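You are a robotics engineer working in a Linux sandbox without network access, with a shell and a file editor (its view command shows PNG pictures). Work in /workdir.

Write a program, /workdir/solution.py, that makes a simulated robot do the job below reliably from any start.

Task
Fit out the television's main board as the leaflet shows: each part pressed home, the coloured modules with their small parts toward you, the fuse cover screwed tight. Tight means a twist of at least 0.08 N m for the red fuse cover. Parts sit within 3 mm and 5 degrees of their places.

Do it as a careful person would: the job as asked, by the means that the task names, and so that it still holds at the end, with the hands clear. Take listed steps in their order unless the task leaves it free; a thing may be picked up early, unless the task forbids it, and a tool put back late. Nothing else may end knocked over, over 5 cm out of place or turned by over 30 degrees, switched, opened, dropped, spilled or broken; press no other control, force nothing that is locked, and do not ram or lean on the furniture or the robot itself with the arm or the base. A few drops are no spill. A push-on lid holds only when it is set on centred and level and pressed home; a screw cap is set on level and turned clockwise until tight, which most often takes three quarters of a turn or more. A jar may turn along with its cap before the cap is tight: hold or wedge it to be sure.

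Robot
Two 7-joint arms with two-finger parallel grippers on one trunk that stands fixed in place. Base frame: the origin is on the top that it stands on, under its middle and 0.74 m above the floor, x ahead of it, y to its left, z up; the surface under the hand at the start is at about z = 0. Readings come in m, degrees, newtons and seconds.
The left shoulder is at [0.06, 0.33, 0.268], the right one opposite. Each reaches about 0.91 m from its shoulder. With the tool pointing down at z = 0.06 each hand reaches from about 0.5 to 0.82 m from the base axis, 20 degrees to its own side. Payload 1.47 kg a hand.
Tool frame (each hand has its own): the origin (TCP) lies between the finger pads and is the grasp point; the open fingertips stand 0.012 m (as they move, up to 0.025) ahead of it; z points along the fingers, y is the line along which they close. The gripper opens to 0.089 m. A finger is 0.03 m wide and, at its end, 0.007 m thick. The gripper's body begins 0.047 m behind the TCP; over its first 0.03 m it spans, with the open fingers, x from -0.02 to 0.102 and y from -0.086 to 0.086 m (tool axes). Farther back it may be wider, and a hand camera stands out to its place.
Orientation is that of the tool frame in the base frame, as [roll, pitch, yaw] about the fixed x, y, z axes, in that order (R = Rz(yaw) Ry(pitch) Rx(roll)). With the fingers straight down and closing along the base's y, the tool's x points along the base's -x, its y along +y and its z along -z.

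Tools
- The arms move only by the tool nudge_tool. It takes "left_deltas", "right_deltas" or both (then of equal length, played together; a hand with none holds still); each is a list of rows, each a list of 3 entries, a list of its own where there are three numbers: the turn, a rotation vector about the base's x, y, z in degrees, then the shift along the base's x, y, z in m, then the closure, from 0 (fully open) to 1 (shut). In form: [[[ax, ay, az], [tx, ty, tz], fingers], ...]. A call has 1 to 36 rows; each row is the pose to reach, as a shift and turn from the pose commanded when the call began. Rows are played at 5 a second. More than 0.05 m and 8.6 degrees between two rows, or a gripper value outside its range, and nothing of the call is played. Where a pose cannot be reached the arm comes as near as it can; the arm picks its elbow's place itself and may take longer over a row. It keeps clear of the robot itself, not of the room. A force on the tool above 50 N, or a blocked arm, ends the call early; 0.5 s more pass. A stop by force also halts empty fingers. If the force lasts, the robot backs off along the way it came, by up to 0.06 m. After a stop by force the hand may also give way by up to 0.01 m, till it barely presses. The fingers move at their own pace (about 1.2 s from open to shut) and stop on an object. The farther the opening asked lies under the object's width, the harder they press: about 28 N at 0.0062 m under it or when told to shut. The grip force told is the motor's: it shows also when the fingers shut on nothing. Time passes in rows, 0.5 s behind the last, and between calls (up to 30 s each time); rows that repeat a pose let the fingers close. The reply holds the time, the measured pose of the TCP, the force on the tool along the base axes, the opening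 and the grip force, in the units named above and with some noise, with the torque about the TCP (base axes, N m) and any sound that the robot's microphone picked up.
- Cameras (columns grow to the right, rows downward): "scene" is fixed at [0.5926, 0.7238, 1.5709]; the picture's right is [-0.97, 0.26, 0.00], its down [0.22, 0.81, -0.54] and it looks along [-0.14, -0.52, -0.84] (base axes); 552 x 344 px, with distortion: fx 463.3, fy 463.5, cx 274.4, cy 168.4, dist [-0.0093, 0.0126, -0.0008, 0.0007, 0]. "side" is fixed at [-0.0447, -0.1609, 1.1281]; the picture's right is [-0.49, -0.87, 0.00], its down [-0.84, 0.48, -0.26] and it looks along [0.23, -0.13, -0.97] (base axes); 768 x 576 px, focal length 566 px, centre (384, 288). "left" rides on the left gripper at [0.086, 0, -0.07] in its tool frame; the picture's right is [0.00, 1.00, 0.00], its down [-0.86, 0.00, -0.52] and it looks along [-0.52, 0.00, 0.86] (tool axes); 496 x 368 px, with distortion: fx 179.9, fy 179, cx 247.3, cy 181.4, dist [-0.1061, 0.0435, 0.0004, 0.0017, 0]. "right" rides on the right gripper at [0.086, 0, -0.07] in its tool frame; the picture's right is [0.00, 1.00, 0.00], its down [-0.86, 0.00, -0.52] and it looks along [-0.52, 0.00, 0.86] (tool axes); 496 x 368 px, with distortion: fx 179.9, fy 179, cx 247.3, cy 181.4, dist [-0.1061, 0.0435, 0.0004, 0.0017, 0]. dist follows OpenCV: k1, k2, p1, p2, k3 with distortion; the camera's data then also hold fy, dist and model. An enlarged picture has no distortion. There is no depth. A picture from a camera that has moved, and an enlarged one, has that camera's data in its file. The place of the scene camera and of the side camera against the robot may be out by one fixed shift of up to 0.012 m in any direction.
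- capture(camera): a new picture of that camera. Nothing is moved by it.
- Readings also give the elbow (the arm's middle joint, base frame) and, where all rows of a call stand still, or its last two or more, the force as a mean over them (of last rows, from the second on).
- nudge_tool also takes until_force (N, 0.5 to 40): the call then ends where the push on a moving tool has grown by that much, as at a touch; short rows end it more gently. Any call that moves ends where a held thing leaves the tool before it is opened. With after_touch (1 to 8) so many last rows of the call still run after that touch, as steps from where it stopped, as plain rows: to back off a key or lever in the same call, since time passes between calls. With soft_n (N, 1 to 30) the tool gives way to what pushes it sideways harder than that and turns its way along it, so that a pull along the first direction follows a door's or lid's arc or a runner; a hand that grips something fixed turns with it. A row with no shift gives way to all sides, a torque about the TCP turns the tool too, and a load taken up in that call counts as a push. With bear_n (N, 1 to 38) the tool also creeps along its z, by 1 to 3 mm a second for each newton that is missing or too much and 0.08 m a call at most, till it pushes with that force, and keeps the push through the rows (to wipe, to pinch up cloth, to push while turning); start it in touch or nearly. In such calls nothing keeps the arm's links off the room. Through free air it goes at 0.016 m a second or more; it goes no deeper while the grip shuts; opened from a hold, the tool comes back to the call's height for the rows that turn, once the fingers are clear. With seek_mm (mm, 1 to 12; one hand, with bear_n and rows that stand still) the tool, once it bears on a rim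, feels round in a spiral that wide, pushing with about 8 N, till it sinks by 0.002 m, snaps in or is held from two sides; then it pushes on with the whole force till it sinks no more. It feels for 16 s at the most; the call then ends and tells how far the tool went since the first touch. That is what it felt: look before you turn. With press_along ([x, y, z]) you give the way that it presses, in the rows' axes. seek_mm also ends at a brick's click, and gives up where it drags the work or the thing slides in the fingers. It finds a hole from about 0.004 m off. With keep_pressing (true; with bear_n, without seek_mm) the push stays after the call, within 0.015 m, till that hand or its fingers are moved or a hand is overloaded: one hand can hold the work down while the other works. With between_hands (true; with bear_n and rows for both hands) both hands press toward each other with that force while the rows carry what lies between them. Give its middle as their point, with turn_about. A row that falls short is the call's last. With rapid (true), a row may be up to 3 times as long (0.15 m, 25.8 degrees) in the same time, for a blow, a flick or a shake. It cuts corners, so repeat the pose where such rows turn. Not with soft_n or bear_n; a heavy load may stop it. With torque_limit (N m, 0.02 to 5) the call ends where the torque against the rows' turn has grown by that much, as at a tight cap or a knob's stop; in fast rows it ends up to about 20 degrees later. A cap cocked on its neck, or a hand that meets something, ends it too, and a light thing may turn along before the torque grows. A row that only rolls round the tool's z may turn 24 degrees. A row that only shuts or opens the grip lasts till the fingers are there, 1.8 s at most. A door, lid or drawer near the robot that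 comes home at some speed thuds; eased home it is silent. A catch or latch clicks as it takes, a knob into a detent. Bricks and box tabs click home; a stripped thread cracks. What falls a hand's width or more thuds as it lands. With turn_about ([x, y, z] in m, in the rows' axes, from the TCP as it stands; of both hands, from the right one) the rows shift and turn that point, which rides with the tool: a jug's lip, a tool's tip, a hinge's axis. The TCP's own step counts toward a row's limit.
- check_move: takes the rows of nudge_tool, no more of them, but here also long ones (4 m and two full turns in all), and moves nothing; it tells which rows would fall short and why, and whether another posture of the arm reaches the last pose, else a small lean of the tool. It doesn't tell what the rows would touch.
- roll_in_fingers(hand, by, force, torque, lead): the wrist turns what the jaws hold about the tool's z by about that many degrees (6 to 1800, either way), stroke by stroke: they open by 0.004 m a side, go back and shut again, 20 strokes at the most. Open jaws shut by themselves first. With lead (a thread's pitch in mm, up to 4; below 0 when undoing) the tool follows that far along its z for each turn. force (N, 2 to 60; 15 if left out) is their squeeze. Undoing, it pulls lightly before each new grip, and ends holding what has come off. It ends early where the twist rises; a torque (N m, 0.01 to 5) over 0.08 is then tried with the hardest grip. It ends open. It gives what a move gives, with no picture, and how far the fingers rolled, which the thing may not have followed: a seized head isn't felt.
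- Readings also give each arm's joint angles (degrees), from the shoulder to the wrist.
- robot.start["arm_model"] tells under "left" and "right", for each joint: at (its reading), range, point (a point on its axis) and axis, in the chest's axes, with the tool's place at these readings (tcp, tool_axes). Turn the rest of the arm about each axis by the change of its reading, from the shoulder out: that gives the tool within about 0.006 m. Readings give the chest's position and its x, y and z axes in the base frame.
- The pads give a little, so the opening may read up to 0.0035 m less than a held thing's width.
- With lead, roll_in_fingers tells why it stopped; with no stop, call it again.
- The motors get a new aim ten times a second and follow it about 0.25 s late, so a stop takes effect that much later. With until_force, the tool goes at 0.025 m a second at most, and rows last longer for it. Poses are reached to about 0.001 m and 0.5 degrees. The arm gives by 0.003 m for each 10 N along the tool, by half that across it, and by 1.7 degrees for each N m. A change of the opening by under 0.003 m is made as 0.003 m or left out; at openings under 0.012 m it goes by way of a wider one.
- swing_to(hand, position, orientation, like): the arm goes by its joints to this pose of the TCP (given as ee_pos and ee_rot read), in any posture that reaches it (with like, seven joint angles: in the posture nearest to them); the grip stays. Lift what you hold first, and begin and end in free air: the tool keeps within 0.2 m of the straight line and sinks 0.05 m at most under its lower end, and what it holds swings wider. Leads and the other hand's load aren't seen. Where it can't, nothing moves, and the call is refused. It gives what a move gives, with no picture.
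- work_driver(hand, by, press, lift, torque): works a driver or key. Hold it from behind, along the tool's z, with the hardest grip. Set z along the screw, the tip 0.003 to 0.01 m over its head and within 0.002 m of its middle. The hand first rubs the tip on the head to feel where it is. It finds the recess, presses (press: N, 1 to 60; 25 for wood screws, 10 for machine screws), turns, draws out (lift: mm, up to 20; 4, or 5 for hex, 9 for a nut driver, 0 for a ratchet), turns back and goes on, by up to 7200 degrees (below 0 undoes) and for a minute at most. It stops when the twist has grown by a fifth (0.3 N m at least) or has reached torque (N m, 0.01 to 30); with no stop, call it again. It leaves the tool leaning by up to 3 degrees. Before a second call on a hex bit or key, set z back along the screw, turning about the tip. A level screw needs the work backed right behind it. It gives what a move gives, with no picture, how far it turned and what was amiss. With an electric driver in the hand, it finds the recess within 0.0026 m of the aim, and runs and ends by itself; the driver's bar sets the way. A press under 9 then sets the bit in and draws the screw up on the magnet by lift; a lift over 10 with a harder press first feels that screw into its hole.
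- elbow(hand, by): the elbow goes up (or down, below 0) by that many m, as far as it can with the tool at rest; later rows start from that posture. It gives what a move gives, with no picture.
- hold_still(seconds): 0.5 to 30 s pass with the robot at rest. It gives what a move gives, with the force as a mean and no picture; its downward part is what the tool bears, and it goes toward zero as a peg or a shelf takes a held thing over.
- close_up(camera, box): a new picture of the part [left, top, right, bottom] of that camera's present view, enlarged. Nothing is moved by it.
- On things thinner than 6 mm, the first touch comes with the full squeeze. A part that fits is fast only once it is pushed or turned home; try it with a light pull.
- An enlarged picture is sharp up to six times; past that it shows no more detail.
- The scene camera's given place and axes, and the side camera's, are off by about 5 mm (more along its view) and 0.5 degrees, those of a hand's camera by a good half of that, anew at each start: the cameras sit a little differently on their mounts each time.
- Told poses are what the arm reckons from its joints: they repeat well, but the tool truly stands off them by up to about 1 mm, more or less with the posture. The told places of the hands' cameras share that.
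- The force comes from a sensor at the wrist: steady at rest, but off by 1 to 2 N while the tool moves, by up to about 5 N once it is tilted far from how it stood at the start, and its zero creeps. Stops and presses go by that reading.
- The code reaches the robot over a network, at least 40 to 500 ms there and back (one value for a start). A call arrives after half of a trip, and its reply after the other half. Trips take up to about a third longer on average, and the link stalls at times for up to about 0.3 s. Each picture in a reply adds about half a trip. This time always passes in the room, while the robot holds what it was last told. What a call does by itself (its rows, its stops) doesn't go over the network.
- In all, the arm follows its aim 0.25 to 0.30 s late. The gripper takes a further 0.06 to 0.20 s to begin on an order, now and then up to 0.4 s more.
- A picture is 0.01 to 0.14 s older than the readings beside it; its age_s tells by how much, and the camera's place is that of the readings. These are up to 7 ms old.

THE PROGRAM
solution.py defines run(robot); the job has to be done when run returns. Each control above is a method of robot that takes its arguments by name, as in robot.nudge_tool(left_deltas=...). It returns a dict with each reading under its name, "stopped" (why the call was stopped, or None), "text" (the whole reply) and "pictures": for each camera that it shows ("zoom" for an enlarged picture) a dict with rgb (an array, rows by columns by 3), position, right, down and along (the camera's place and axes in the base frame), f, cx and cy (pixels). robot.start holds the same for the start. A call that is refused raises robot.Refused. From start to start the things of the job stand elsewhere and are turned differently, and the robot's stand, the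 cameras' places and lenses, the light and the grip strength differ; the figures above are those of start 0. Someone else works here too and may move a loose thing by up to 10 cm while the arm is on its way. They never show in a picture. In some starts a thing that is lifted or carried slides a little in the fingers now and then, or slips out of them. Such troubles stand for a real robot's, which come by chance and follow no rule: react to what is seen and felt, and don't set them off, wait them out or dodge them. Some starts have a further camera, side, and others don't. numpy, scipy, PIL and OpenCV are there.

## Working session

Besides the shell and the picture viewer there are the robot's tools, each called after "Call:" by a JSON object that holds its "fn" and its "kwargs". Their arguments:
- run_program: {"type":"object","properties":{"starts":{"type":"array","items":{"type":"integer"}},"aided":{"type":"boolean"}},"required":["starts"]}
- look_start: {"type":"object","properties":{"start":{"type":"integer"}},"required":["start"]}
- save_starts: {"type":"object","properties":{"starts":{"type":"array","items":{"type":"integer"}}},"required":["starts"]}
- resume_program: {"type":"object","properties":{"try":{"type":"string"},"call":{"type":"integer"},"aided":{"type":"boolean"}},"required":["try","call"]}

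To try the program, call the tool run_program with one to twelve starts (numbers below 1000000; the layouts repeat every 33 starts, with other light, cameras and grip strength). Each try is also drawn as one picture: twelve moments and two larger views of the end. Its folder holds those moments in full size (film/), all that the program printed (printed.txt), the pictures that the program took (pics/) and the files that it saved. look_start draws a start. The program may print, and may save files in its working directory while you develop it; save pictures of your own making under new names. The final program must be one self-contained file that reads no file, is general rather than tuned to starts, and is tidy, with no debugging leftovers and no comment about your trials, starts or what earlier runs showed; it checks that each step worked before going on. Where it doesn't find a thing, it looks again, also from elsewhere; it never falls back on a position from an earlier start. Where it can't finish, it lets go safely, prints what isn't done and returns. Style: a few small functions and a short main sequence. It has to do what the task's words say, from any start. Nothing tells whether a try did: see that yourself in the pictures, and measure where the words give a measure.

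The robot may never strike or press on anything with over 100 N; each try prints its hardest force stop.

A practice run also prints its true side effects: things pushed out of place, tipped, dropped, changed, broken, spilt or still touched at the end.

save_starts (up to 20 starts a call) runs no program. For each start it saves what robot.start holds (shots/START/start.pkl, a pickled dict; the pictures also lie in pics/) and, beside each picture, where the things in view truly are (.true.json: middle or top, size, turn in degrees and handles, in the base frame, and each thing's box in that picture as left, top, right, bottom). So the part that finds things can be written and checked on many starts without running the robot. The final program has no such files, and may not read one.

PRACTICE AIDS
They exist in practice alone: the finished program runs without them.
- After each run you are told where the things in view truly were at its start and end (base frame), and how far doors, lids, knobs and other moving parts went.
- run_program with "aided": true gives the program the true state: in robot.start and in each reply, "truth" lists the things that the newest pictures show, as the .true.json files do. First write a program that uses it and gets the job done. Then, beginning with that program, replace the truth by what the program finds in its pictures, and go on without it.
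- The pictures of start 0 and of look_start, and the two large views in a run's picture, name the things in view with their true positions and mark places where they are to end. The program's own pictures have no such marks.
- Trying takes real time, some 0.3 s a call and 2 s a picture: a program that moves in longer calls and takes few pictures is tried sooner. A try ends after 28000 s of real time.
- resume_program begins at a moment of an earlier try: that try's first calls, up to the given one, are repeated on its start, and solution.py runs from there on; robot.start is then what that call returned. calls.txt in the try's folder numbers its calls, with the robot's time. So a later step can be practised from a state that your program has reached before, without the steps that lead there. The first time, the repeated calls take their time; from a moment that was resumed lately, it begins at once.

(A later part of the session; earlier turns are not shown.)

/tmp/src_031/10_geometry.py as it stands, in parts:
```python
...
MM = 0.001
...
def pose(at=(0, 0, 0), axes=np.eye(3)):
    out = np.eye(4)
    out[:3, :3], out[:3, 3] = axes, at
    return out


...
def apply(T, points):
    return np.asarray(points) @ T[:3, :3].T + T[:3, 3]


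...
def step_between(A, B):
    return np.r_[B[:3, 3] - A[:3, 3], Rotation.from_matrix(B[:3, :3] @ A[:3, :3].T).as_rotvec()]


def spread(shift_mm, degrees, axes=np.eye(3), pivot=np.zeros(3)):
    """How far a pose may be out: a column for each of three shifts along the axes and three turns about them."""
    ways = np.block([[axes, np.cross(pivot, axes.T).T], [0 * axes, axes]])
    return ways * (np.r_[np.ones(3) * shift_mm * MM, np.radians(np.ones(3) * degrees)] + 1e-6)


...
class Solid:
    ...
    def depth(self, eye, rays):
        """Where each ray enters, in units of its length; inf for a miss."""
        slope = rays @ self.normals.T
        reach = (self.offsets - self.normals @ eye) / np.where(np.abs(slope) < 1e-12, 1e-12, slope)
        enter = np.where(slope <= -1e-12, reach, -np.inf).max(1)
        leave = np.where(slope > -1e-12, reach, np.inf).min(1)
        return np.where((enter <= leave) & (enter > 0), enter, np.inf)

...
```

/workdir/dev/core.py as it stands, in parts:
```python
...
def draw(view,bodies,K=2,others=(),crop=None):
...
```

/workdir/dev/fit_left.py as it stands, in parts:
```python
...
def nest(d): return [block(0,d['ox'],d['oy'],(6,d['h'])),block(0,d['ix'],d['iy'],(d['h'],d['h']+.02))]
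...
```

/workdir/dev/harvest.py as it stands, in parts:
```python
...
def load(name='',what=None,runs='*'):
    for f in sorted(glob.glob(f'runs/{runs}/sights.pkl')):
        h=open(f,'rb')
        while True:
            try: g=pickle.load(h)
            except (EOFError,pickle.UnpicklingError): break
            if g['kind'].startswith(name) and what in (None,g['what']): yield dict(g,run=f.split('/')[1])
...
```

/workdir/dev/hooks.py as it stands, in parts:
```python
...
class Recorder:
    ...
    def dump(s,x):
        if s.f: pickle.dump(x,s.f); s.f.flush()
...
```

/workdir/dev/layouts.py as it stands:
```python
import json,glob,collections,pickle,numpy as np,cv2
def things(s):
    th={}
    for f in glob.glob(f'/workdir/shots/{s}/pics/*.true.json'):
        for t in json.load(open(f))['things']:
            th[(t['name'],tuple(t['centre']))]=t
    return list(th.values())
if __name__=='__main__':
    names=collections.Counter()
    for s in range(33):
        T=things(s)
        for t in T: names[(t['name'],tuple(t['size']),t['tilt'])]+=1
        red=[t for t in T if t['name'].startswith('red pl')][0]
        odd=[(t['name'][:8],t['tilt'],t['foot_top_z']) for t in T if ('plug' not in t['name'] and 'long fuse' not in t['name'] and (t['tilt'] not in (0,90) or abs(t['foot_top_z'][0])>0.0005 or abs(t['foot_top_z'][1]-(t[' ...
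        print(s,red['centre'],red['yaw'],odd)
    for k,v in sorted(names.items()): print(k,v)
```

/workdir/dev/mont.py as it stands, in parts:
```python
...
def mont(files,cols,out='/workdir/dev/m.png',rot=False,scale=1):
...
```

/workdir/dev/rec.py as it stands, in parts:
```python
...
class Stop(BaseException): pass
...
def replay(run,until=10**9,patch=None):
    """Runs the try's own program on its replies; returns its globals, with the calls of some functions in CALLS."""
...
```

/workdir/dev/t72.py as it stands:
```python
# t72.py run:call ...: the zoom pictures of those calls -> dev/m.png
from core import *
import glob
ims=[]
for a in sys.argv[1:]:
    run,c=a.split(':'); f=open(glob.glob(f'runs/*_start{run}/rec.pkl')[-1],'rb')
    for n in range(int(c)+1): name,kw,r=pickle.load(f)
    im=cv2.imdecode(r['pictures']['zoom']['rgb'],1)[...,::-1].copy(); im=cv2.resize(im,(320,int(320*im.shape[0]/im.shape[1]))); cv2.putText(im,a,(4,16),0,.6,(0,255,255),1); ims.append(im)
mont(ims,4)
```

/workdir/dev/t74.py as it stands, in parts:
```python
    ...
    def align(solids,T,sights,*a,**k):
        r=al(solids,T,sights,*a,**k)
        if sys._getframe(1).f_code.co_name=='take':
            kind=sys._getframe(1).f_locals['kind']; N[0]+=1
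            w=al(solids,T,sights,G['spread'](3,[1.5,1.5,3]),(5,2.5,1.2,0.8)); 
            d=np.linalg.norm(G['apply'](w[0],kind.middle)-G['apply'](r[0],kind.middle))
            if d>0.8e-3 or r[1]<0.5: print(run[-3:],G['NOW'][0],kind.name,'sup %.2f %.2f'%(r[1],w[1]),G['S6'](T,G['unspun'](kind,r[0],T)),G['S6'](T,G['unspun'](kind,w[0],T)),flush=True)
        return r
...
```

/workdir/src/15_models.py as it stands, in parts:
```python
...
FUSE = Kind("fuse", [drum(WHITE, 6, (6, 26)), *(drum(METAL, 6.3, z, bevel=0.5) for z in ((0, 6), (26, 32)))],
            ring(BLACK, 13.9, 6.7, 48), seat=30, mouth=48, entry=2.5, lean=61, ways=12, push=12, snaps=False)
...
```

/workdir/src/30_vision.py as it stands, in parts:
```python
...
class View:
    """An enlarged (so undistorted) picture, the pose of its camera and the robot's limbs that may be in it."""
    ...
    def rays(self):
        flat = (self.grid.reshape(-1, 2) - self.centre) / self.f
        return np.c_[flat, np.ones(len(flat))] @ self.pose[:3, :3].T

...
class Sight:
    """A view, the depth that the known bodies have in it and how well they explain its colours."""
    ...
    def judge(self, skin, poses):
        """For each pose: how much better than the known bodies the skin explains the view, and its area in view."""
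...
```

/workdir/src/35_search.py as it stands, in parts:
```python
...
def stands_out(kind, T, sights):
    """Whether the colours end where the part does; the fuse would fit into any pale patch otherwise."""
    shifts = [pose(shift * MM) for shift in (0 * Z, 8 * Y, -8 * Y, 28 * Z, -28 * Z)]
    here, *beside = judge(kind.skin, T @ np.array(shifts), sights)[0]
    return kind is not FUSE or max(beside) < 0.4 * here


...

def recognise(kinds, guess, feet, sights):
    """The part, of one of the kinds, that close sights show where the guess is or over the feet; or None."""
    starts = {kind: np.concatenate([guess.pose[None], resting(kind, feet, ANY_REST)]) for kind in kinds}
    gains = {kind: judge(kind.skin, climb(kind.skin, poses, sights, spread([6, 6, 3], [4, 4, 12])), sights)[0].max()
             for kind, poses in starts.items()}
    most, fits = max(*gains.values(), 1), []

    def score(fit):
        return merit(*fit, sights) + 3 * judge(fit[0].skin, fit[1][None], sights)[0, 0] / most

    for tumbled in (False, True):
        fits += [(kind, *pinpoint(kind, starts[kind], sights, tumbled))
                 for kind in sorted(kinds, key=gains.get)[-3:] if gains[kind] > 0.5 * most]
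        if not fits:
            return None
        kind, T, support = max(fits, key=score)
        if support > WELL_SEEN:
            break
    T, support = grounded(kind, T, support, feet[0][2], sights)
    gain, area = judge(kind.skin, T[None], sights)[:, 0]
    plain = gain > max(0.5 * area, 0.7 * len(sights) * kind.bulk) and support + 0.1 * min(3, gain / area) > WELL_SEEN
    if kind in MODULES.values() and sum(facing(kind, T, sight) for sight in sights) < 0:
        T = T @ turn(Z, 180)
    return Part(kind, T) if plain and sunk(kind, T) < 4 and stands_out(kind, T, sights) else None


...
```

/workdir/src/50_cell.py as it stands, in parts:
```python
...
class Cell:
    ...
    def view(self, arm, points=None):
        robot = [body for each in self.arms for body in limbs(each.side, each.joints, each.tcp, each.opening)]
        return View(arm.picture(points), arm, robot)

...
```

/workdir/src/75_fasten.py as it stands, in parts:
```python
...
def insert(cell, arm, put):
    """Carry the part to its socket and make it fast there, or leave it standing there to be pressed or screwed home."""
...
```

```bash
cd /workdir && export OMP_NUM_THREADS=1 OPENBLAS_NUM_THREADS=1 && python3 dev/t72.py 504:100 504:105 504:1688 504:1693 504:1701 504:1706 504:1737 504:1742 && grep -n -i 'fuse' runs/039_start504/log.txt | cut -c1-200 | head -50; cat dev/core.py; cat dev/cover.py
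```

```text
10: 105   168 inspect(2s) fuse [ 189 -326   21] -> NOTHING  (fus:0.44 fus*:0.46)
23: 255   417 inspect fuse [166 -80  51] -> NOTHING  ()
24: 284   461 inspect(2s) fuse [ 186 -325   22] -> NOTHING  (fus:0.40 fus*:0.40)
25: 307   492 inspect(5s) fuse cove [381  -5  10] ->  [385.5  -5.5  14. ] z[ -2   2 100] y[ -6 100  -2]  (fus:0.47 fus*:0.48 fus:0.39 fus*:0.37)
26: 365   588 survey(66s) missing ['fuse'] green  [307 343  32]; blue m [306 429  31]; red mo [246 343  31]; yellow [185 428  30]; white  [245 429  30]; shield [386 503  27]; shield [393 372  27]; tun
67: 582   944 inspect(2s) fuse [ 188 -326   21] ->  [ 184.  -324.2   14.7] z[-11  42  90] y[97 25  0]  (fus:0.45 fus*:0.49)
69: 596   962 survey(5s) missing [] green  [307 343  32]; white  [245 429  30]; shield [386 503  27]; shield [393 372  27]; tuner [256 515   8]; power  [ 382 -296   20]; capaci [ 377 -163   12]; relay
107: 836  1364 survey(3s) missing [] green  [307 343  32]; white  [245 429  30]; shield [386 503  27]; shield [393 372  27]; tuner [256 515   8]; power  [ 382 -296   20]; capaci [ 377 -163   12]; rela
168:1173  1906 survey(5s) missing [] tuner [256 515   8]; power  [ 382 -296   20]; capaci [ 377 -163   12]; relay [ 217 -141   10]; capaci [ 502 -339   13]; relay [ 224 -268   16]; fuse c [385  -5  14
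253:1682  2827 ==== STEP 15 fuse
254:1693  2843 inspect(2s) fuse [ 184 -324   15] -> NOTHING  (fus:0.47 fus*:0.33)
255:1693  2843 SETBACK the fuse isn't where it was
256:1706  2860 inspect(2s) fuse [ 188 -326   20] -> NOTHING  (fus:0.38 fus*:0.33)
257:1720  2882 inspect fuse [237 182  33] -> NOTHING  ()
258:1728  2893 inspect(2s) fuse [328 -14  48] -> NOTHING  (fus:0.38 fus*:0.41)
259:1742  2914 inspect(2s) fuse [ 186 -325   21] -> NOTHING  (fus:0.39 fus*:0.39)
260:1752  2931 inspect(2s) fuse [ 50 -13  19] -> NOTHING  (fus:0.14 fus*:0.18)
261:1768  2953 inspect fuse [194  15  45] -> NOTHING  ()
262:1792  2988 inspect(2s) fuse [456 -90  16] -> NOTHING  (fus:0.22 fus*:0.20)
263:1804  3008 inspect fuse [308 133  31] -> NOTHING  ()
264:1830  3050 inspect(2s) fuse [304 -85  32] -> NOTHING  (fus:0.28 fus*:0.43)
265:1841  3068 inspect(2s) fuse [258 -43  31] -> NOTHING  (fus:0.47 fus*:0.16)
266:1849  3081 inspect fuse [229 -60  43] -> NOTHING  (fus:0.59)
267:1859  3094 inspect(2s) fuse [283 -25  29] -> NOTHING  (fus:0.45 fus*:0.17)
268:1870  3112 inspect fuse [230   0  42] -> NOTHING  ()
269:1888  3140 inspect(2s) fuse [267  65  31] -> NOTHING  (fus:0.27 fus*:0.32)
270:1896  3152 inspect fuse [272  69  46] -> NOTHING  (fus:0.11 fus*:0.23)
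271:1912  3178 inspect(2s) fuse [514 -95  15] -> NOTHING  (fus:0.24 fus*:0.23)
272:1936  3218 inspect fuse [164 -54  43] -> NOTHING  (fus:0.56)
273:1960  3256 inspect(2s) fuse [ 186 -326   22] -> NOTHING  (fus:0.39 fus*:0.37)
274:1985  3293 inspect(2s) fuse [264 -27  47] -> NOTHING  (fus:0.28 fus*:0.31)
275:2006  3327 inspect fuse [194  15  45] -> NOTHING  ()
276:2048  3396 inspect(2s) fuse [286 174  44] -> NOTHING  (fus:0.10 fus*:0.22)
277:2055  3406 inspect fuse [282 167  31] -> NOTHING  ()
278:2060  3414 inspect fuse [31 40 16] -> NOTHING  (fus:0.09 fus*:0.15)
279:2079  3449 inspect fuse [288 -38  44] -> NOTHING  (fus:0.57)
280:2091  3464 inspect(2s) fuse [ 183 -327   19] -> NOTHING  (fus:0.41 fus*:0.33)
281:2105  3485 inspect(2s) fuse [476 -93   2] -> NOTHING  (fus:0.08 fus*:0.09)
282:2115  3501 inspect(2s) fuse [482 -96  16] -> NOTHING  (fus:0.17 fus*:0.22)
283:2134  3530 inspect(2s) fuse [328  -6  47] -> NOTHING  (fus:0.33 fus*:0.29)
284:2144  3546 inspect fuse [231 -41  41] -> NOTHING  ()
285:2159  3568 inspect fuse [340 -93  30] -> NOTHING  ()
286:2175  3593 inspect(2s) fuse [305 177  45] -> NOTHING  (fus:0.30 fus*:0.24)
287:2188  3612 inspect fuse [195  55  80] -> NOTHING  (fus:0.53)
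288:2197  3626 inspect fuse [192  32  30] -> NOTHING  ()
289:2210  3643 inspect(2s) fuse [315 147  32] -> NOTHING  (fus:0.00 fus*:0.19)
290:2222  3660 inspect fuse [453 -91  16] -> NOTHING  (fus:0.23 fus*:0.18)
291:2232  3676 inspect(2s) fuse [ 477 -108    3] -> NOTHING  (fus:0.18 fus*:0.21)
292:2239  3687 inspect(2s) fuse [266  64  32] -> NOTHING  (fus:0.36 fus*:0.21)
293:2250  3702 inspect(2s) fuse [319 -92  30] -> NOTHING  (fus:0.17 fus*:0.28)
import glob,json,pickle,sys,time
sys.path.insert(0,'/workdir/dev')
for _f in sorted(glob.glob('/workdir/src/[0-8]*.py')): exec(compile(open(_f).read(),_f,'exec'))
from mont import mont
np.set_printoptions(precision=2,suppress=True,linewidth=200)
def pic(f):
    d=json.load(open(f[:-4]+'.json')); d['rgb']=cv2.imread(f)[...,::-1].copy(); return d
def draw(view,bodies,K=2,others=(),crop=None):
    sight=Sight(view,list(others))
    im=cv2.resize(view.rgb[...,::-1].astype(np.uint8),None,fx=K,fy=K,interpolation=cv2.INTER_CUBIC); allp=[]
    for solids,T in bodies:
        e=Edges(sight,solids,T,1); p,w=e.points,e.weight
        uv=(view.project(apply(T,p))+0.5)*K-0.5; allp+=list(uv)
        for q,ww in zip(uv,w): cv2.circle(im,tuple(int(round(c*16)) for c in q),14,(0,255,0) if ww>.7 else (255,0,255),-1,cv2.LINE_AA,4)
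    if crop and allp:
        lo=np.maximum(np.min(allp,0)-crop,0).astype(int); hi=(np.max(allp,0)+crop).astype(int); im=im[lo[1]:hi[1],lo[0]:hi[0]]
    return im
def fit_dims(make,dims,items,sig=3.0,reaches=(2,1,1,0.6),fixed=(),leeway=None,verbose=True):
    """items: list of [T,views]; make(dims)->solids. Joint fit of dims and each item's pose."""
    keys=[k for k in dims if k not in fixed]; dims=dict(dims); d0=dict(dims); n=len(keys)
    leeway=spread([5,5,0.3],[.1,.1,5]) if leeway is None else leeway; leeway=leeway.diagonal(); T0=[it[0] for it in items]
    for reach in reaches:
        base=make(dims); pert=[make({**dims,k:dims[k]+1e-3}) for k in keys]; rows=[]
        for ii,(T,views) in enumerate(items):
            for v in views:
                eye=apply(inverse(T),v.eye)
                def pts(solids):
                    out=[]
                    for s,b in zip(solids,base):
                        if s.edges.shape!=b.edges.shape: s=b
                        o=s.outline(eye); ob=b.outline(eye)
                        if len(o[0])!=len(ob[0]): o=ob
                        out.append(o[0]+o[1])
                    return np.concatenate(out)
                allp=pts(base); v.sight=getattr(v,'sight',None) or Sight(v,list(getattr(v,'others',()))); e=Edges(v.sight,base,T,reach); p,w=e.points,e.weight
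                if len(p)<5: continue
                from scipy.spatial import cKDTree
                idx=cKDTree(allp).query(p)[1]
                width,pix,nor,where,st=e.width,e.pixels,e.normal,e.where,e.strength
                J=np.zeros((len(p),n+6*len(items)))
                for j in range(n):
                    ch=[i for i,(s,b) in enumerate(zip(pert[j],base)) if s.edges.shape!=b.edges.shape or s.bevel!=b.bevel or not np.array_equal(s.edges,b.edges)]
                    if ch: J[:,j]=((v.project(apply(T,pts([pert[j][i] if i in ch else base[i] for i in range(len(base))])[idx]))-pix)*nor).sum(1)/1e-3
                for j in range(6): J[:,n+6*ii+j]=((v.project(apply(displaced(T,np.eye(6)[j]*1e-6),p))-pix)*nor).sum(1)/1e-6
                rows.append((J,where,st,w,width))
        x=np.zeros(n+6*len(items)); pw=np.r_[np.full(n,sig),np.tile(leeway,len(items))]**-2.
        xp=np.r_[[d0[k]-dims[k] for k in keys],np.concatenate([step_between(it[0],t0) for it,t0 in zip(items,T0)])]
        for narrow in (.6,.5,.4,.35,.3,.3,.3,.3):
            A=np.diag(pw); b=pw*(xp-x); fs=0;tt=0
            for J,where,st,w,width in rows:
                sg=max(.7,narrow*width); miss=where-(J@x)[:,None]; sh=st*np.exp(-.5*(miss/sg)**2); su=sh.sum(1); m=(sh*miss).sum(1)/(su+1e-9); tr=w*su/(su+.15)/(2*sg)**2
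                A+=J.T@(J*tr[:,None]); b+=J.T@(m*tr); fs+=w@sh.max(1); tt+=w.sum()
            x+=np.linalg.solve(A,b)
        for j,k in enumerate(keys): dims[k]+=x[j]
        for ii,it in enumerate(items): it[0]=displaced(it[0],x[n+6*ii:n+6*ii+6])
    sd=np.sqrt(np.diag(np.linalg.inv(A)))
    if verbose: print('support %.2f'%(fs/tt),' '.join('%s=%.2f%s'%(k,dims[k],'?' if sd[j]>0.3 else '') for j,k in enumerate(keys)))
    return dims
def dataset(run):
    d=pickle.load(open(run+'/data.pkl','rb'))
    for v in d['views']: v['pic']['rgb']=cv2.imdecode(v['pic']['rgb'],1)
    return d
class Cam:
    def __init__(s,wood,mount=np.eye(4)): s.wood,s.mount,s.offset=wood,mount,np.zeros(3)
from core import *
from layouts import things
from label1 import NAMES
F=pickle.load(open('dev/found13.pkl','rb'))
class Fake:
    start={f'{s}_{k}':v for s in SHOULDER for k,v in dict(ee_pos=[0,0,1],ee_rot=[0,0,0],contact_force=[0,0,0],opening=.089).items()}
    start.update({f'{s}_joint angles':PARKED*SENSE[s] for s in SHOULDER})
def world(s,flip):
    T=things(s); red=[t for t in T if t['name'].startswith('red pl')][0]['centre']; B=pose([red[0]+.013,red[1]-.282,0])
    cell=Cell(Fake); cell.board=B
    for t in T:
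        k=NAMES[t['name'][:6]]; R=turn(Z,t['yaw']-90+(180 if 'plug' in t['name'] else 180*flip))@turn(Y,t['tilt'] if t['tilt']<40 else 90)
        c=np.array(t['centre']); 
        if t['tilt']>40: c[2]=max(c[2],k.half[0])
        cell.parts.append(Part(k,pose(c)@R@pose(-k.middle)))
    if s in F:
        cell.leaflet=F[s][0]@LEAFLET_LEAN; cell.parts+=[Part(COVER,pose(apply(P,COVER.middle)*[1,1,0])) for n,P in F[s][1] if n=='fuse cover']
    else:
        for u in np.arange(.15,.24,.01):
            cell.leaflet=B@pose([u,0,0])@LEAFLET_LEAN
            if not any(abs(p.middle[1]-B[1,3])<.2 and p.middle[0]-B[0,3]>u-.035 for p in cell.parts): break
    return cell
def test(a):
    s,flip=a; cell=world(s,flip); line=''; t0=time.time(); worst=0
    for kind,at in STEPS:
        seat=cell.board@pose(np.r_[at,kind.seat]*MM); part=next((p for p in cell.parts if p.kind is kind and not p.home),None)
        if part is None: part=Part(kind,seat,True); cell.parts.append(part); line+=' -'; continue
        t=time.time()
        try:
            m=Planner(cell,part,seat,0).first_move()
            if m is None: raise Setback()
            line+=' %s%d%s'%(m.arm.side[0],m.stopovers,'(%d/%d)'%(lean_of(part.pose@m.grasp.tool),lean_of(m.put.pose@m.grasp.tool)) if V else '')
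            if m.stopovers>(abs(part.pose[2,2])<.7): line+='!'+kind.name[:4]
        except Setback as e: line+=' FAIL:'+kind.name[:5]+str((apply(inverse(cell.board),part.middle)*1e3).round())
        worst=max(worst,time.time()-t)
        part.pose,part.home=seat,True
    print(s,flip,'%.1f %.1f'%(time.time()-t0,worst),line,flush=True)
V='v' in sys.argv
if __name__=='__main__':
    from multiprocessing import Pool
    S=[int(a) for a in sys.argv[1:] if a.isdigit()] or range(33)
    Pool(2).map(test,[(s,f) for s in S for f in ((0,1) if 'b' in sys.argv else (0,))],1)
```

View /workdir/dev/m.png

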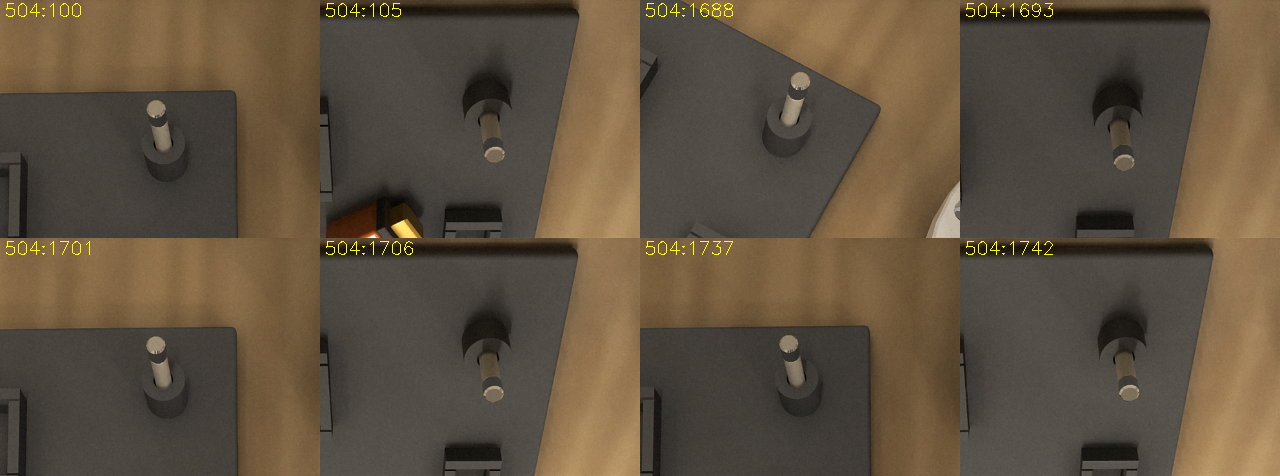

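```bash
cd /workdir && ls runs | sed 's/_start.*//' | uniq -c | tail -15; for d in runs/03[0-9]_start* runs/02[5-9]_start*; do [ -f $d/log.txt ] && grep -m1 -E 'inspect(\([0-9]+s\))? fuse \[' $d/log.txt | sed "s|^|$(basename $d) |" | cut -c1-170; done | awk '{print $1, $(NF-1), $NF, ($0 ~ /NOTHING/ ? "NOTHING":"")}' | column -c 200; df -h /workdir | tail -1
```

```text
      8 025
      8 026
      8 027
      8 028
      8 029
      8 030
      8 031
      8 032
      8 033
      8 034
      8 035
      1 036
      1 037
      4 038
      8 039
/dev/vda        252G   22G   60G  27% /bash: column: command not found
```

```bash
cd /workdir && for d in runs/02[0-9]_start* runs/03[0-9]_start*; do [ -f $d/log.txt ] && grep -m1 -E 'inspect(\([0-9]+s\))? fuse \[' $d/log.txt | sed "s|^|$(basename $d) |" | cut -c1-190; done | awk '{print $1, $2, $(NF-1), $NF, ($0 ~ /NOTHING/ ? "NOTHING":"")}' | paste - - - 
```

```text
022_start0 75 0.038]] (fus:0.77) 	022_start1 82 0.038]] (fus:0.73) 	022_start12 76 0.038]] (fus:0.52) 
022_start15 80 0.038]] (fus:0.70) 	022_start22 89 0.038]] (fus:0.69) 	022_start26 81 0.038]] (fus:0.61) 
022_start30 81 0.038]] (fus:0.77) 	022_start4 88 0.038]] (fus:0.71) 	023_start330 76 0.038]] (fus:0.53) 
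023_start331 82 0.038]] (fus:0.74) 	023_start334 89 (fus:0.46 fus*:0.46) 	023_start339 86 (fus:0.50 fus*:0.51) 
023_start342 79 0.038]] (fus:0.69) 	023_start352 88 0.038]] (fus:0.57) 	023_start356 81 0.038]] (fus:0.54) 
023_start360 82 0.038]] (fus:0.63) 	024_start363 97 0.038]] (fus:0.57) 	024_start368 101 0.038]] (fus:0.68) 
024_start372 104 0.038]] (fus:0.67) 	024_start375 98 0.038]] (fus:0.61) 	025_start365 103 0.038]] (fus:0.73) 
025_start366 92 0.038]] (fus:0.63) 	025_start370 107 0.038]] (fus:0.72) 	025_start374 105 0.038]] (fus:0.69) 
025_start377 97 0.038]] (fus:0.55) 	025_start381 102 0.038]] (fus:0.67) 	025_start386 99 (fus:0.52 fus*:0.51) 
025_start391 104 0.038]] (fus:0.63) 	026_start398 103 0.038]] (fus:0.74) 	026_start401 103 0.038]] (fus:0.68) 
026_start405 101 0.038]] (fus:0.65) 	026_start409 105 0.038]] (fus:0.69) 	026_start412 105 0.038]] (fus:0.59) 
026_start418 108 0.038]] (fus:0.59) 	026_start423 96 (fus:0.42 fus*:0.42) 	026_start427 102 0.038]] (fus:0.58) 
027_start430 105 -3] (fus:0.76) 	027_start431 103 0] (fus:0.64) 	027_start432 93 (fus:0.50 fus*:0.50) 
027_start433 110 -3] (fus:0.54) 	027_start434 101 0] (fus:0.78) 	027_start435 108 0] (fus:0.59) 
027_start436 102 (fus:0.44 fus*:0.45) 	027_start437 105 0] (fus:0.57) 	028_start438 109 0] (fus:0.71) 
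028_start439 107 0] (fus:0.72) 	028_start440 102 0] (fus:0.63) 	028_start441 107 0] (fus:0.72) 
028_start442 106 (fus:0.49 fus*:0.50) 	028_start443 104 0] (fus:0.68) 	028_start444 102 0] (fus:0.61) 
028_start445 106 (fus:0.31 fus*:0.32) NOTHING	029_start446 97 0] (fus:0.78) 	029_start447 110 0] (fus:0.52) 
029_start448 103 0] (fus:0.66) 	029_start449 106 (fus:0.50 fus*:0.50) 	029_start450 96 (fus:0.45 fus*:0.45) 
029_start451 113 0] (fus:0.74) 	029_start452 103 (fus:0.43 fus*:0.43) 	029_start453 174 -1] (fus:0.71) 
031_start454 106 0] (fus:0.66) 	031_start455 110 0] (fus:0.72) 	031_start456 109 (fus:0.49 fus*:0.48) 
031_start457 110 (fus:0.46 fus*:0.45) 	031_start458 107 0] (fus:0.65) 	031_start459 110 (fus:0.42 fus*:0.41) 
031_start460 107 0] (fus:0.69) 	031_start461 111 2] (fus:0.71) 	032_start462 102 -3] (fus:0.76) 
032_start463 107 0] (fus:0.62) 	032_start464 109 3] (fus:0.75) 	032_start465 99 (fus:0.42 fus*:0.43) 
032_start466 113 (fus:0.52 fus*:0.52) 	032_start467 105 2] (fus:0.74) 	032_start468 112 0] (fus:0.75) 
032_start469 113 -1] (fus:0.80) 	033_start470 114 0] (fus:0.67) 	033_start471 110 0] (fus:0.71) 
033_start472 113 0] (fus:0.74) 	033_start473 110 0] (fus:0.63) 	033_start474 105 (fus:0.47 fus*:0.46) 
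033_start475 111 0] (fus:0.59) 	033_start476 114 (fus:0.45 fus*:0.44) 	033_start477 108 0] (fus:0.59) 
038_start493 109 0] (fus:0.77) 	038_start494 109 0] (fus:0.60) 	038_start495 101 0] (fus:0.77) 
038_start496 111 0] (fus:0.77) 	039_start497 105 0] (fus:0.60) 	039_start498 98 0] (fus:0.77) 
039_start499 116 0] (fus:0.71) 	039_start500 103 1] (fus:0.76) 	039_start501 111 3] (fus:0.73) 
039_start502 111 -3] (fus:0.78) 	039_start503 110 0] (fus:0.77) 	039_start504 105 (fus:0.44 fus*:0.46) NOTHING
```

```bash
cd /workdir && export OMP_NUM_THREADS=1 OPENBLAS_NUM_THREADS=1 && mkdir -p dev/fuse && cat > dev/t79.py <<'EOF'
# harvest the sights of fuse inspections: t79.py run[:until] ...
import sys,pickle,time,types
sys.path.insert(0,'/workdir/dev')
from rec import *
def one(a):
    run,_,until=a.partition(':'); out=[]; t=time.time()
    def patch(G):
        rec=G['recognise']; ins=G['inspect']; st={}
        def inspect(cell,guess,kinds): st['cell']=cell; return ins(cell,guess,kinds)
        def recognise(kinds,guess,feet,sights):
            r=rec(kinds,guess,feet,sights)
            if guess.kind.name=='fuse':
                out.append(dict(run=run,call=G['NOW'][0],board=st['cell'].board,guess=guess.pose,feet=feet,kinds=[k.name for k in kinds],got=r and (r.kind.name,r.pose),
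                  sights=[dict(pose=s.view.pose,f=s.view.f,centre=s.view.centre,wood=s.view.wood,rgb=s.view.rgb.astype(np.uint8),depth=s.depth.astype(np.float32),colour=s.colour.astype(np.int8)) for s in sights]))
                if not until: raise Stop(0)
            return r
        G['recognise']=recognise; G['inspect']=inspect
    replay(run,int(until or 10**9),patch)
    pickle.dump(out,open(f'/workdir/dev/fuse/{run}.pkl','wb')); print(run,len(out),'%.0fs'%(time.time()-t),flush=True)
if __name__=='__main__':
    from multiprocessing import Pool
    Pool(2,maxtasksperchild=1).map(one,sys.argv[1:],1)
EOF
timeout 570 python3 dev/t79.py 039_start504 028_start445 027_start432 027_start436 028_start442 029_start449 029_start450 029_start452 031_start456 031_start457 031_start459 032_start465 032_start466 033_start474 033_start476 033_start477 039_start497 039_start498 039_start499 038_start494 027_start433 029_start447
```

```text
028_start445 1 22s
039_start504 1 29s
027_start432 1 26s
027_start436 1 26s
028_start442 1 23s
029_start449 1 25s
029_start450 1 22s
029_start452 1 23s
031_start456 1 28s
031_start457 1 24s
031_start459 1 28s
032_start465 1 28s
032_start466 1 28s
033_start474 1 27s
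033_start476 1 25s
033_start477 1 28s
039_start497 1 26s
039_start498 1 26s
039_start499 1 24s
038_start494 1 25s
027_start433 1 22s
029_start447 1 20s
```

```bash
cd /workdir && export OMP_NUM_THREADS=1 OPENBLAS_NUM_THREADS=1 && (python3 dev/t79.py 039_start504:2300 028_start445:2300 > dev/fuse/long.log 2>&1 &) ; mkdir -p dev/fuse1 && cp dev/fuse/*.pkl dev/fuse1/ && cat > dev/t80.py <<'EOF'
from core import *
def sights_of(d):
    out=[]
    for s in d['sights']:
        v=View.__new__(View); v.pose,v.f,v.centre,v.wood,v.rgb=s['pose'],s['f'],s['centre'],s['wood'],s['rgb'].astype(np.float32)
        v.size=np.array(v.rgb.shape[1::-1]); v.columns,v.rows=v.size//2; v.grid=np.stack(np.meshgrid(np.arange(v.columns),np.arange(v.rows)),-1)*2+.5
        g=Sight.__new__(Sight); g.view,g.rays,g.depth,g.colour=v,v.rays(),s['depth'].astype(float),s['colour'].astype(int); out.append(g)
    return out
if __name__=='__main__':
    ims=[]
    for f in sorted(glob.glob('dev/fuse1/*.pkl')):
        for d in pickle.load(open(f,'rb')):
            S=sights_of(d); nest=d['board']@pose(np.array([-73,-385,6])*MM)
            T,sup=align(FUSE.solids,nest,S,spread([2,2,.7],[2,2,1]))
            g,a=judge(FUSE.skin,T[None],S)[:,0]
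            print(d['run'],'got',bool(d['got']),'sup %.2f'%sup,['%.2f'%align(FUSE.solids,T,[s],spread(.3,.5),(.8,))[1] for s in S],'gain %.0f area %.0f'%(g,a),stands_out(FUSE,T,S),np.round(step_between(nest,T)*[1e3,1e3,1e3,57,57,57],1),'guess',np.round(step_between(nest,d['guess'])[:3]*1e3,1))
            if len(ims)<24: ims+=[cv2.resize(draw(s.view,[(FUSE.solids,T)],K=3,crop=60),(200,300)) for s in S]
    mont(ims,8)
EOF
python3 dev/t80.py
```

```text
027_start432 got True sup 0.53 ['0.66', '0.73'] gain 451 area 248 True [0.6 0.5 1.3 1.5 0.3 0. ] guess [ 1.3 -0.6 -0.4]Traceback (most recent call last):
  File "/workdir/dev/t80.py", line 17, in <module>
    if len(ims)<24: ims+=[cv2.resize(draw(s.view,[(FUSE.solids,T)],K=3,crop=60),(200,300)) for s in S]
                                     ~~~~^^^^^^^^^^^^^^^^^^^^^^^^^^^^^^^^^^^^^^
  File "/workdir/dev/core.py", line 9, in draw
    sight=Sight(view,list(others))
  File "/workdir/src/30_vision.py", line 65, in __init__
    self.add(view.limbs + bodies)
             ^^^^^^^^^^
AttributeError: 'View' object has no attribute 'limbs'
```

View /workdir/dev/m.png

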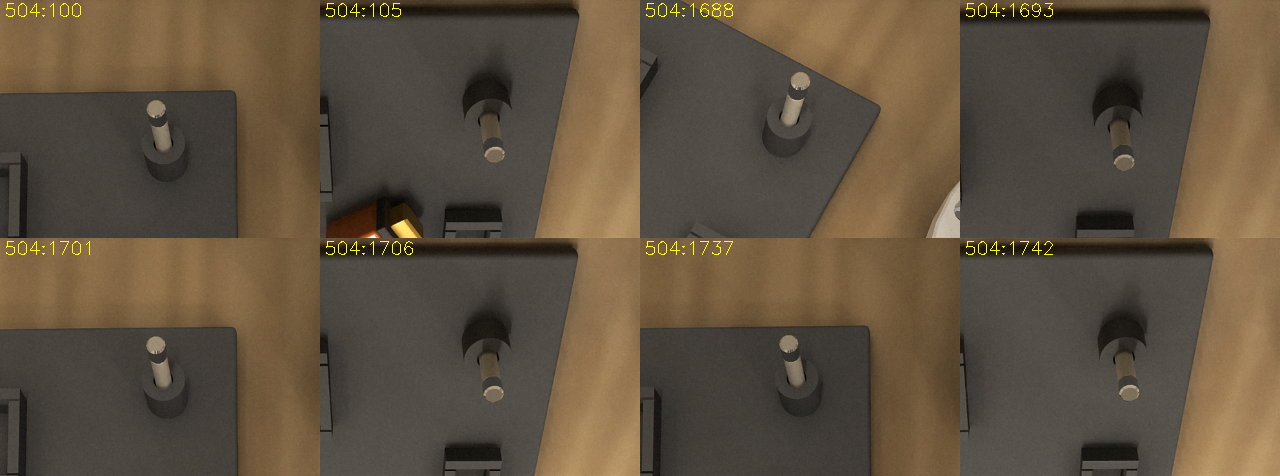

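```bash
cd /workdir && export OMP_NUM_THREADS=1 OPENBLAS_NUM_THREADS=1 && sed -i 's/v=View.__new__(View);/v=View.__new__(View); v.limbs=[];/' dev/t80.py && python3 dev/t80.py
```

```text
027_start432 got True sup 0.53 ['0.66', '0.73'] gain 451 area 248 True [0.6 0.5 1.3 1.5 0.3 0. ] guess [ 1.3 -0.6 -0.4]
027_start433 got True sup 0.55 ['0.78', '0.72'] gain 617 area 236 True [ 0.4 -0.2 -0.  -0.1 -0.2 -0. ] guess [ 2.3 -0.4 -1.4]
027_start436 got True sup 0.48 ['0.62', '0.77'] gain 623 area 246 True [-0.2  0.4  1.7  2.1 -0.1  0. ] guess [ 0.9 -1.  -0.5]
028_start442 got True sup 0.50 ['0.68', '0.74'] gain 483 area 247 True [ 0.3  1.2  0.9  1.3 -0.1  0. ] guess [ 1.5 -0.  -1.5]
028_start445 got False sup 0.33 ['0.65', '0.57'] gain 409 area 244 True [ 0.7  1.2  0.9  0.7 -1.  -0. ] guess [ 1.9  0.2 -1.8]
029_start447 got True sup 0.53 ['0.69', '0.72'] gain 541 area 254 True [0.5 0.9 1.1 1.1 0.4 0. ] guess [ 2.  -0.5 -3. ]
029_start449 got True sup 0.55 ['0.68', '0.79'] gain 526 area 238 True [-0.   0.2  0.2  2.2 -0.1  0. ] guess [ 0.8 -1.2 -0.3]
029_start450 got True sup 0.47 ['0.64', '0.74'] gain 398 area 244 True [ 0.1  1.   0.9  1.6 -0.1  0. ] guess [ 0.8  0.1 -0.2]
029_start452 got True sup 0.45 ['0.59', '0.69'] gain 504 area 246 True [0.9 1.  0.7 1.6 0.4 0. ] guess [ 2.3 -0.7 -2.6]
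031_start456 got True sup 0.52 ['0.63', '0.72'] gain 551 area 248 True [0.  0.7 1.1 1.7 0.3 0. ] guess [ 2.3 -0.7 -2.3]
031_start457 got True sup 0.48 ['0.66', '0.72'] gain 546 area 247 True [0.6 0.7 1.1 1.5 0.5 0. ] guess [ 2.3 -0.7 -2.6]
031_start459 got True sup 0.37 ['0.63', '0.65'] gain 487 area 248 True [0.7 0.5 1.1 0.5 1.1 0. ] guess [ 2.2  0.1 -1.3]
032_start465 got True sup 0.43 ['0.70', '0.71'] gain 476 area 247 True [ 0.4  0.3  0.7  0.8 -0.4  0. ] guess [ 0.2 -0.2  0. ]
032_start466 got True sup 0.50 ['0.77', '0.29'] gain 415 area 247 True [ 0.9  0.1  0.5 -0.3 -0.   0. ] guess [0.8 0.3 0.1]
033_start474 got True sup 0.49 ['0.62', '0.73'] gain 540 area 244 True [ 0.1  0.2  1.1  2.1 -0.   0. ] guess [ 0.9 -1.8 -0. ]
033_start476 got True sup 0.45 ['0.63', '0.71'] gain 460 area 241 True [1.2 0.5 0.8 1.2 0.5 0. ] guess [ 1.9 -0.5  0.8]
033_start477 got True sup 0.60 ['0.70', '0.74'] gain 574 area 244 True [-0.2  0.8  0.9  1.   0.3  0. ] guess [ 0.9 -0.1 -0.1]
038_start494 got True sup 0.61 ['0.71', '0.68'] gain 580 area 246 True [ 1.2 -0.5  0.4 -0.8  0.6 -0. ] guess [ 3.3 -0.5 -1.3]
039_start497 got True sup 0.63 ['0.66', '0.75'] gain 504 area 243 True [ 0.5  0.9  0.8  1.3 -0.1  0. ] guess [ 1.4  0.1 -1.2]
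039_start498 got True sup 0.77 ['0.77', '0.74'] gain 564 area 247 True [ 1.4 -0.   1.2 -0.2  0.1 -0. ] guess [ 2.  -0.  -1.5]
039_start499 got True sup 0.74 ['0.80', '0.75'] gain 611 area 251 True [ 0.9 -0.1  0.8 -1.3  0.  -0. ] guess [ 0.3 -0.3 -0. ]
039_start504 got False sup 0.42 ['0.79', '0.05'] gain 201 area 235 True [ 1.6 -1.4  0.1 -0.9 -0.1  0. ] guess [ 2.1 -1.1 -0.9]
```

View /workdir/dev/m.png

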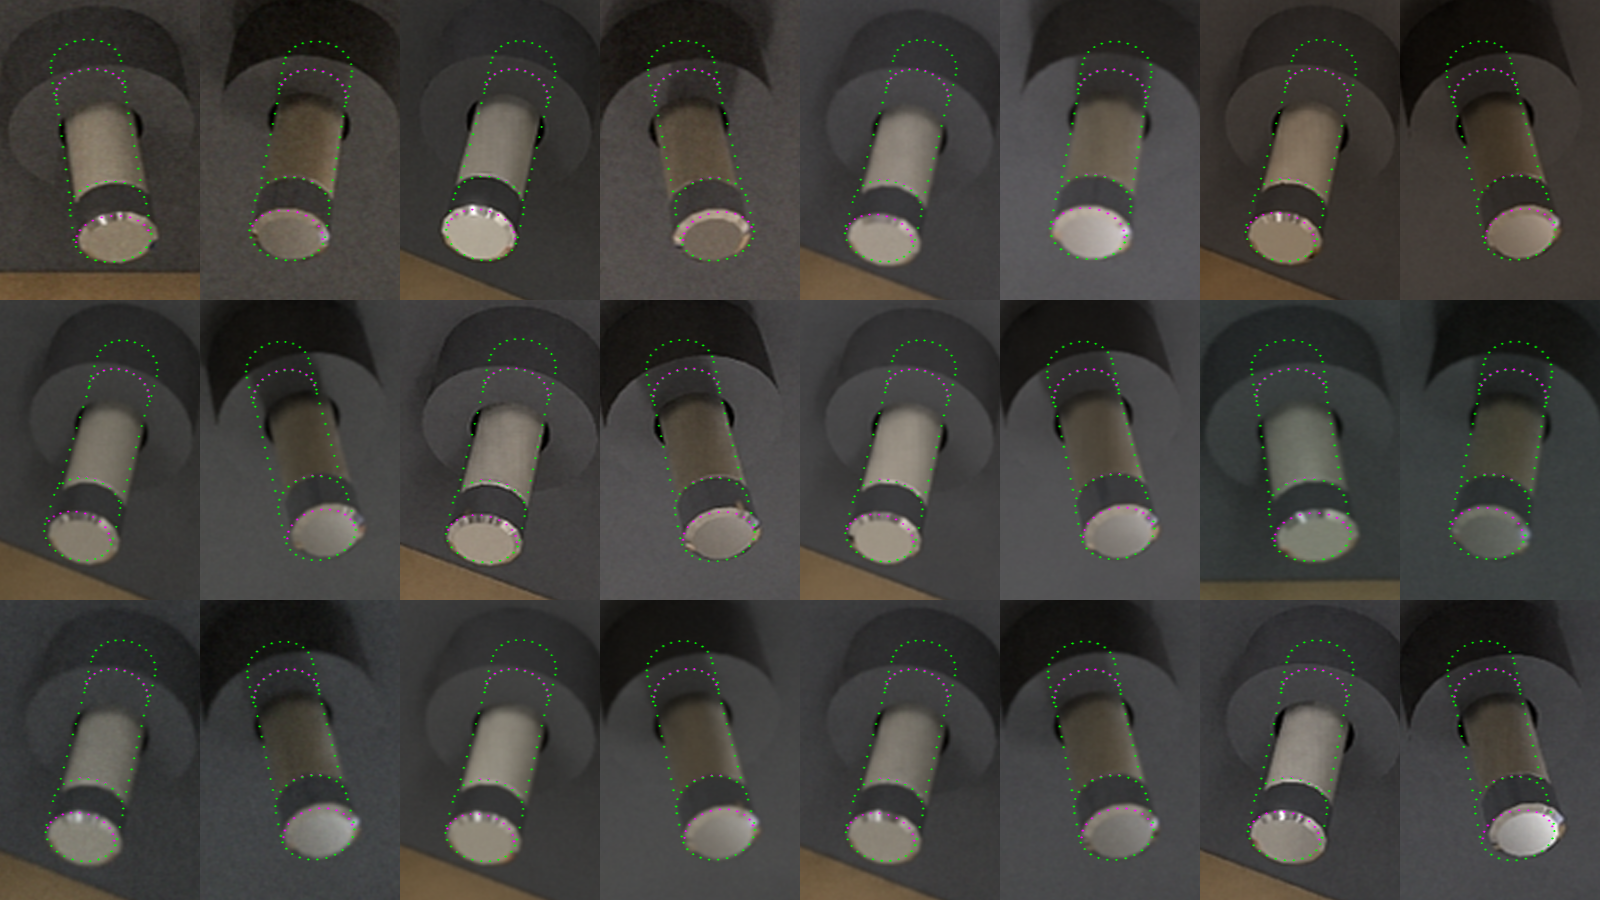

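```bash
cd /workdir && export OMP_NUM_THREADS=1 OPENBLAS_NUM_THREADS=1 && cat > dev/t81.py <<'EOF'
from t80 import *
for f in sorted(glob.glob('dev/fuse1/*.pkl')):
    for d in pickle.load(open(f,'rb')):
        S=sights_of(d); nest=d['board']@pose(np.array([-73,-385,6])*MM); line=''
        for s in S:
            T,sup=max((align(FUSE.solids,pose(s.view.pose[:3,0]*k*MM)@nest,[s],spread([2,2,.1],[2,2,1])) for k in (-2,0,2)),key=lambda f:f[1])
            top=apply(T,[0,0,.028])-apply(nest,[0,0,.028]); g,a=s.judge(FUSE.skin,T[None])[:,0]
            line+='  sup %.2f gain %3.0f/%3.0f world %s cam %s eye %s'%(sup,g,a,np.round(top[:2]*1e3,1),np.round(top@s.view.pose[:3,:2]*1e3,1),np.round((s.view.eye-nest[:3,3])*1e3).astype(int))
        print(d['run'],line)
EOF
python3 dev/t81.py; grep -E 'calibrate|locate|line_up' runs/039_start504/log.txt | head -30; cat dev/fuse/long.log
```

```text
027_start432   sup 0.76 gain 272/115 world [ 1.3 -1.3] cam [1.3 0.9] eye [-21 118 191]  sup 0.74 gain 260/116 world [0.6 0.6] cam [-0.6  0.4] eye [ -24 -119  191]
027_start433   sup 0.81 gain 333/114 world [ 0.1 -0.2] cam [0.  0.2] eye [-24 115 192]  sup 0.75 gain 335/118 world [ 0.8 -0.1] cam [-0.8 -0.1] eye [  30 -112  183]
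027_start436   sup 0.73 gain 357/117 world [ 0.5 -2.2] cam [-0.6  1.4] eye [-24 118 192]  sup 0.77 gain 369/115 world [-0.3  0.6] cam [0.3 0.4] eye [ -24 -118  192]
028_start442   sup 0.78 gain 299/116 world [ 0.8 -0.4] cam [0.5 0.5] eye [-25 115 188]  sup 0.75 gain 301/116 world [-0.  1.] cam [0.6 0.6] eye [ -23 -117  189]
028_start445   sup 0.77 gain 302/115 world [ 1. -0.] cam [0.8 0.3] eye [-21 119 188]  sup 0.73 gain 282/116 world [-0.4  1.4] cam [1.1 0.7] eye [ -25 -114  187]
029_start447   sup 0.81 gain 302/119 world [ 1.2 -0.7] cam [0.7 0.8] eye [-27 121 192]  sup 0.75 gain 338/118 world [0.5 1.1] cam [0.1 0.8] eye [ -26 -122  192]
029_start449   sup 0.75 gain 296/116 world [ 0.4 -1.1] cam [-0.2  0.7] eye [-24 112 184]  sup 0.79 gain 286/116 world [-0.4 -0.8] cam [-0.1 -0.6] eye [ -24 -115  184]
029_start450   sup 0.72 gain 271/112 world [ 0.6 -0.6] cam [0.6 0.4] eye [-20 113 192]  sup 0.73 gain 250/116 world [-0.1  0.9] cam [0.1 0.6] eye [ -27 -114  191]
029_start452   sup 0.71 gain 312/115 world [ 1.6 -0.7] cam [1.1 0.9] eye [-21 113 187]  sup 0.69 gain 318/114 world [0.8 0.6] cam [-0.4  0.6] eye [ -21 -115  187]
031_start456   sup 0.73 gain 318/116 world [ 0.8 -1.2] cam [0.1 0.9] eye [-23 115 188]  sup 0.73 gain 324/116 world [0.1 0.6] cam [0.2 0.4] eye [ -23 -119  188]
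031_start457   sup 0.78 gain 325/115 world [ 1.4 -1.1] cam [0.7 1.1] eye [-21 115 189]  sup 0.74 gain 317/115 world [0.6 0.6] cam [-0.2  0.6] eye [ -24 -114  188]
031_start459   sup 0.79 gain 323/116 world [ 1.9 -0.8] cam [1.2 1. ] eye [-24 113 189]  sup 0.75 gain 332/114 world [0.5 0.9] cam [-0.   0.7] eye [ -20 -114  188]
032_start465   sup 0.77 gain 297/115 world [ 0.8 -0.7] cam [0.8 0.5] eye [-21 119 190]  sup 0.76 gain 289/117 world [-0.2  0.4] cam [0.2 0.2] eye [ -25 -120  190]
032_start466   sup 0.78 gain 299/117 world [ 1.1 -0.1] cam [0.9 0.4] eye [-26 117 190]  sup 0.78 gain 341/115 world [-0.3  0.5] cam [0.5 0.2] eye [ -31 -144  238]
033_start474   sup 0.71 gain 326/115 world [ 0.7 -1.9] cam [-0.3  1.3] eye [-23 111 189]  sup 0.73 gain 313/114 world [-0.  -0.1] cam [-0.1 -0.1] eye [ -23 -114  189]
033_start476   sup 0.74 gain 286/112 world [ 2.  -0.8] cam [1.3 1.1] eye [-20 109 192]  sup 0.72 gain 289/113 world [1.1 0.4] cam [-0.8  0.6] eye [ -20 -111  191]
033_start477   sup 0.77 gain 323/113 world [ 0.3 -0.5] cam [0.  0.4] eye [-22 113 190]  sup 0.76 gain 354/114 world [-0.2  0.9] cam [0.6 0.4] eye [ -22 -115  189]
038_start494   sup 0.72 gain 319/113 world [ 1.3 -0.4] cam [0.9 0.6] eye [-19 112 186]  sup 0.73 gain 313/115 world [1.8 0.3] cam [-1.8  0.2] eye [ -22 -114  185]
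039_start497   sup 0.75 gain 300/113 world [ 0.9 -0.4] cam [0.5 0.5] eye [-20 116 190]  sup 0.76 gain 285/115 world [0.4 0.8] cam [0.1 0.6] eye [ -24 -113  190]
039_start498   sup 0.79 gain 307/116 world [ 1.6 -0.9] cam [1.6 0.6] eye [-21 120 191]  sup 0.77 gain 305/116 world [1.6 1. ] cam [-1.6  0.7] eye [ -21 -120  191]
039_start499   sup 0.79 gain 326/118 world [ 0.9 -0.1] cam [0.7 0.3] eye [-27 119 191]  sup 0.80 gain 340/117 world [1.2 1.2] cam [-0.5  1.1] eye [ -33 -147  242]
039_start504   sup 0.79 gain 316/114 world [ 1.6 -1. ] cam [-1.6 -1. ] eye [-29 145 241]  sup 0.77 gain 355/119 world [-2.3  0.1] cam [2.3 0.1] eye [  36 -150  238]
  13    17 locate_bench(5s) [258.8  58.9  -0. ] leaflet [192.6  61.1  -0. ]
  27    42 calibrate(2s) left mount [ 2.1  0.9 -9.6 -0.   0.1 -0.2] board [259.3  60.3  -0.7  -0.   -0.   -0.1]
  41    66 calibrate(2s) right mount [-0.7 -1.8 -0.9 -0.1 -0.3  0.2] board [259.   59.9  -0.7  -0.1  -0.    0.2]
 394   634 line_up   sup 0.66 socket [-0.3 -0.2  0.5]
 444   714 line_up   sup 0.56 socket [-0.2  0.3  0.6]
 493   794 line_up   sup 0.65 socket [ 0.2 -0.1 -0. ]
 665  1080 line_up   sup 0.50 socket [-0.7  0.4  0.1]
 915  1498 line_up(2s)   sup 0.56 socket [-0.5  0.3  0.4]
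 968  1580 line_up(2s)   sup 0.61 socket [-1.2 -0.3  1. ]
1018  1660 line_up(2s)   sup 0.64 socket [ 0.6 -0.1  0.5]
1057  1723 line_up   sup 0.58 socket [-0.4  0.3  0.2]
1105  1794 line_up   sup 0.59 socket [-0.2 -0.1  0.4]
1147  1862 line_up   sup 0.63 socket [ 0.4 -0.   0.8]
1201  1954 line_up   sup 0.53 socket [0.2 1.  0.2]
1318  2203 line_up   sup 0.52 socket [-1.3  0.9  0.3]
1397  2354 line_up   sup 0.56 socket [-1.7  0.5  0.2]
1484  2499 line_up   sup 0.55 socket [ 0.   0.1 -0.6]
1576  2653 line_up   sup 0.59 socket [-0.1 -0.6  0.4]
1665  2804 line_up   sup 0.56 socket [ 0.9 -0.6 -0.5]
```

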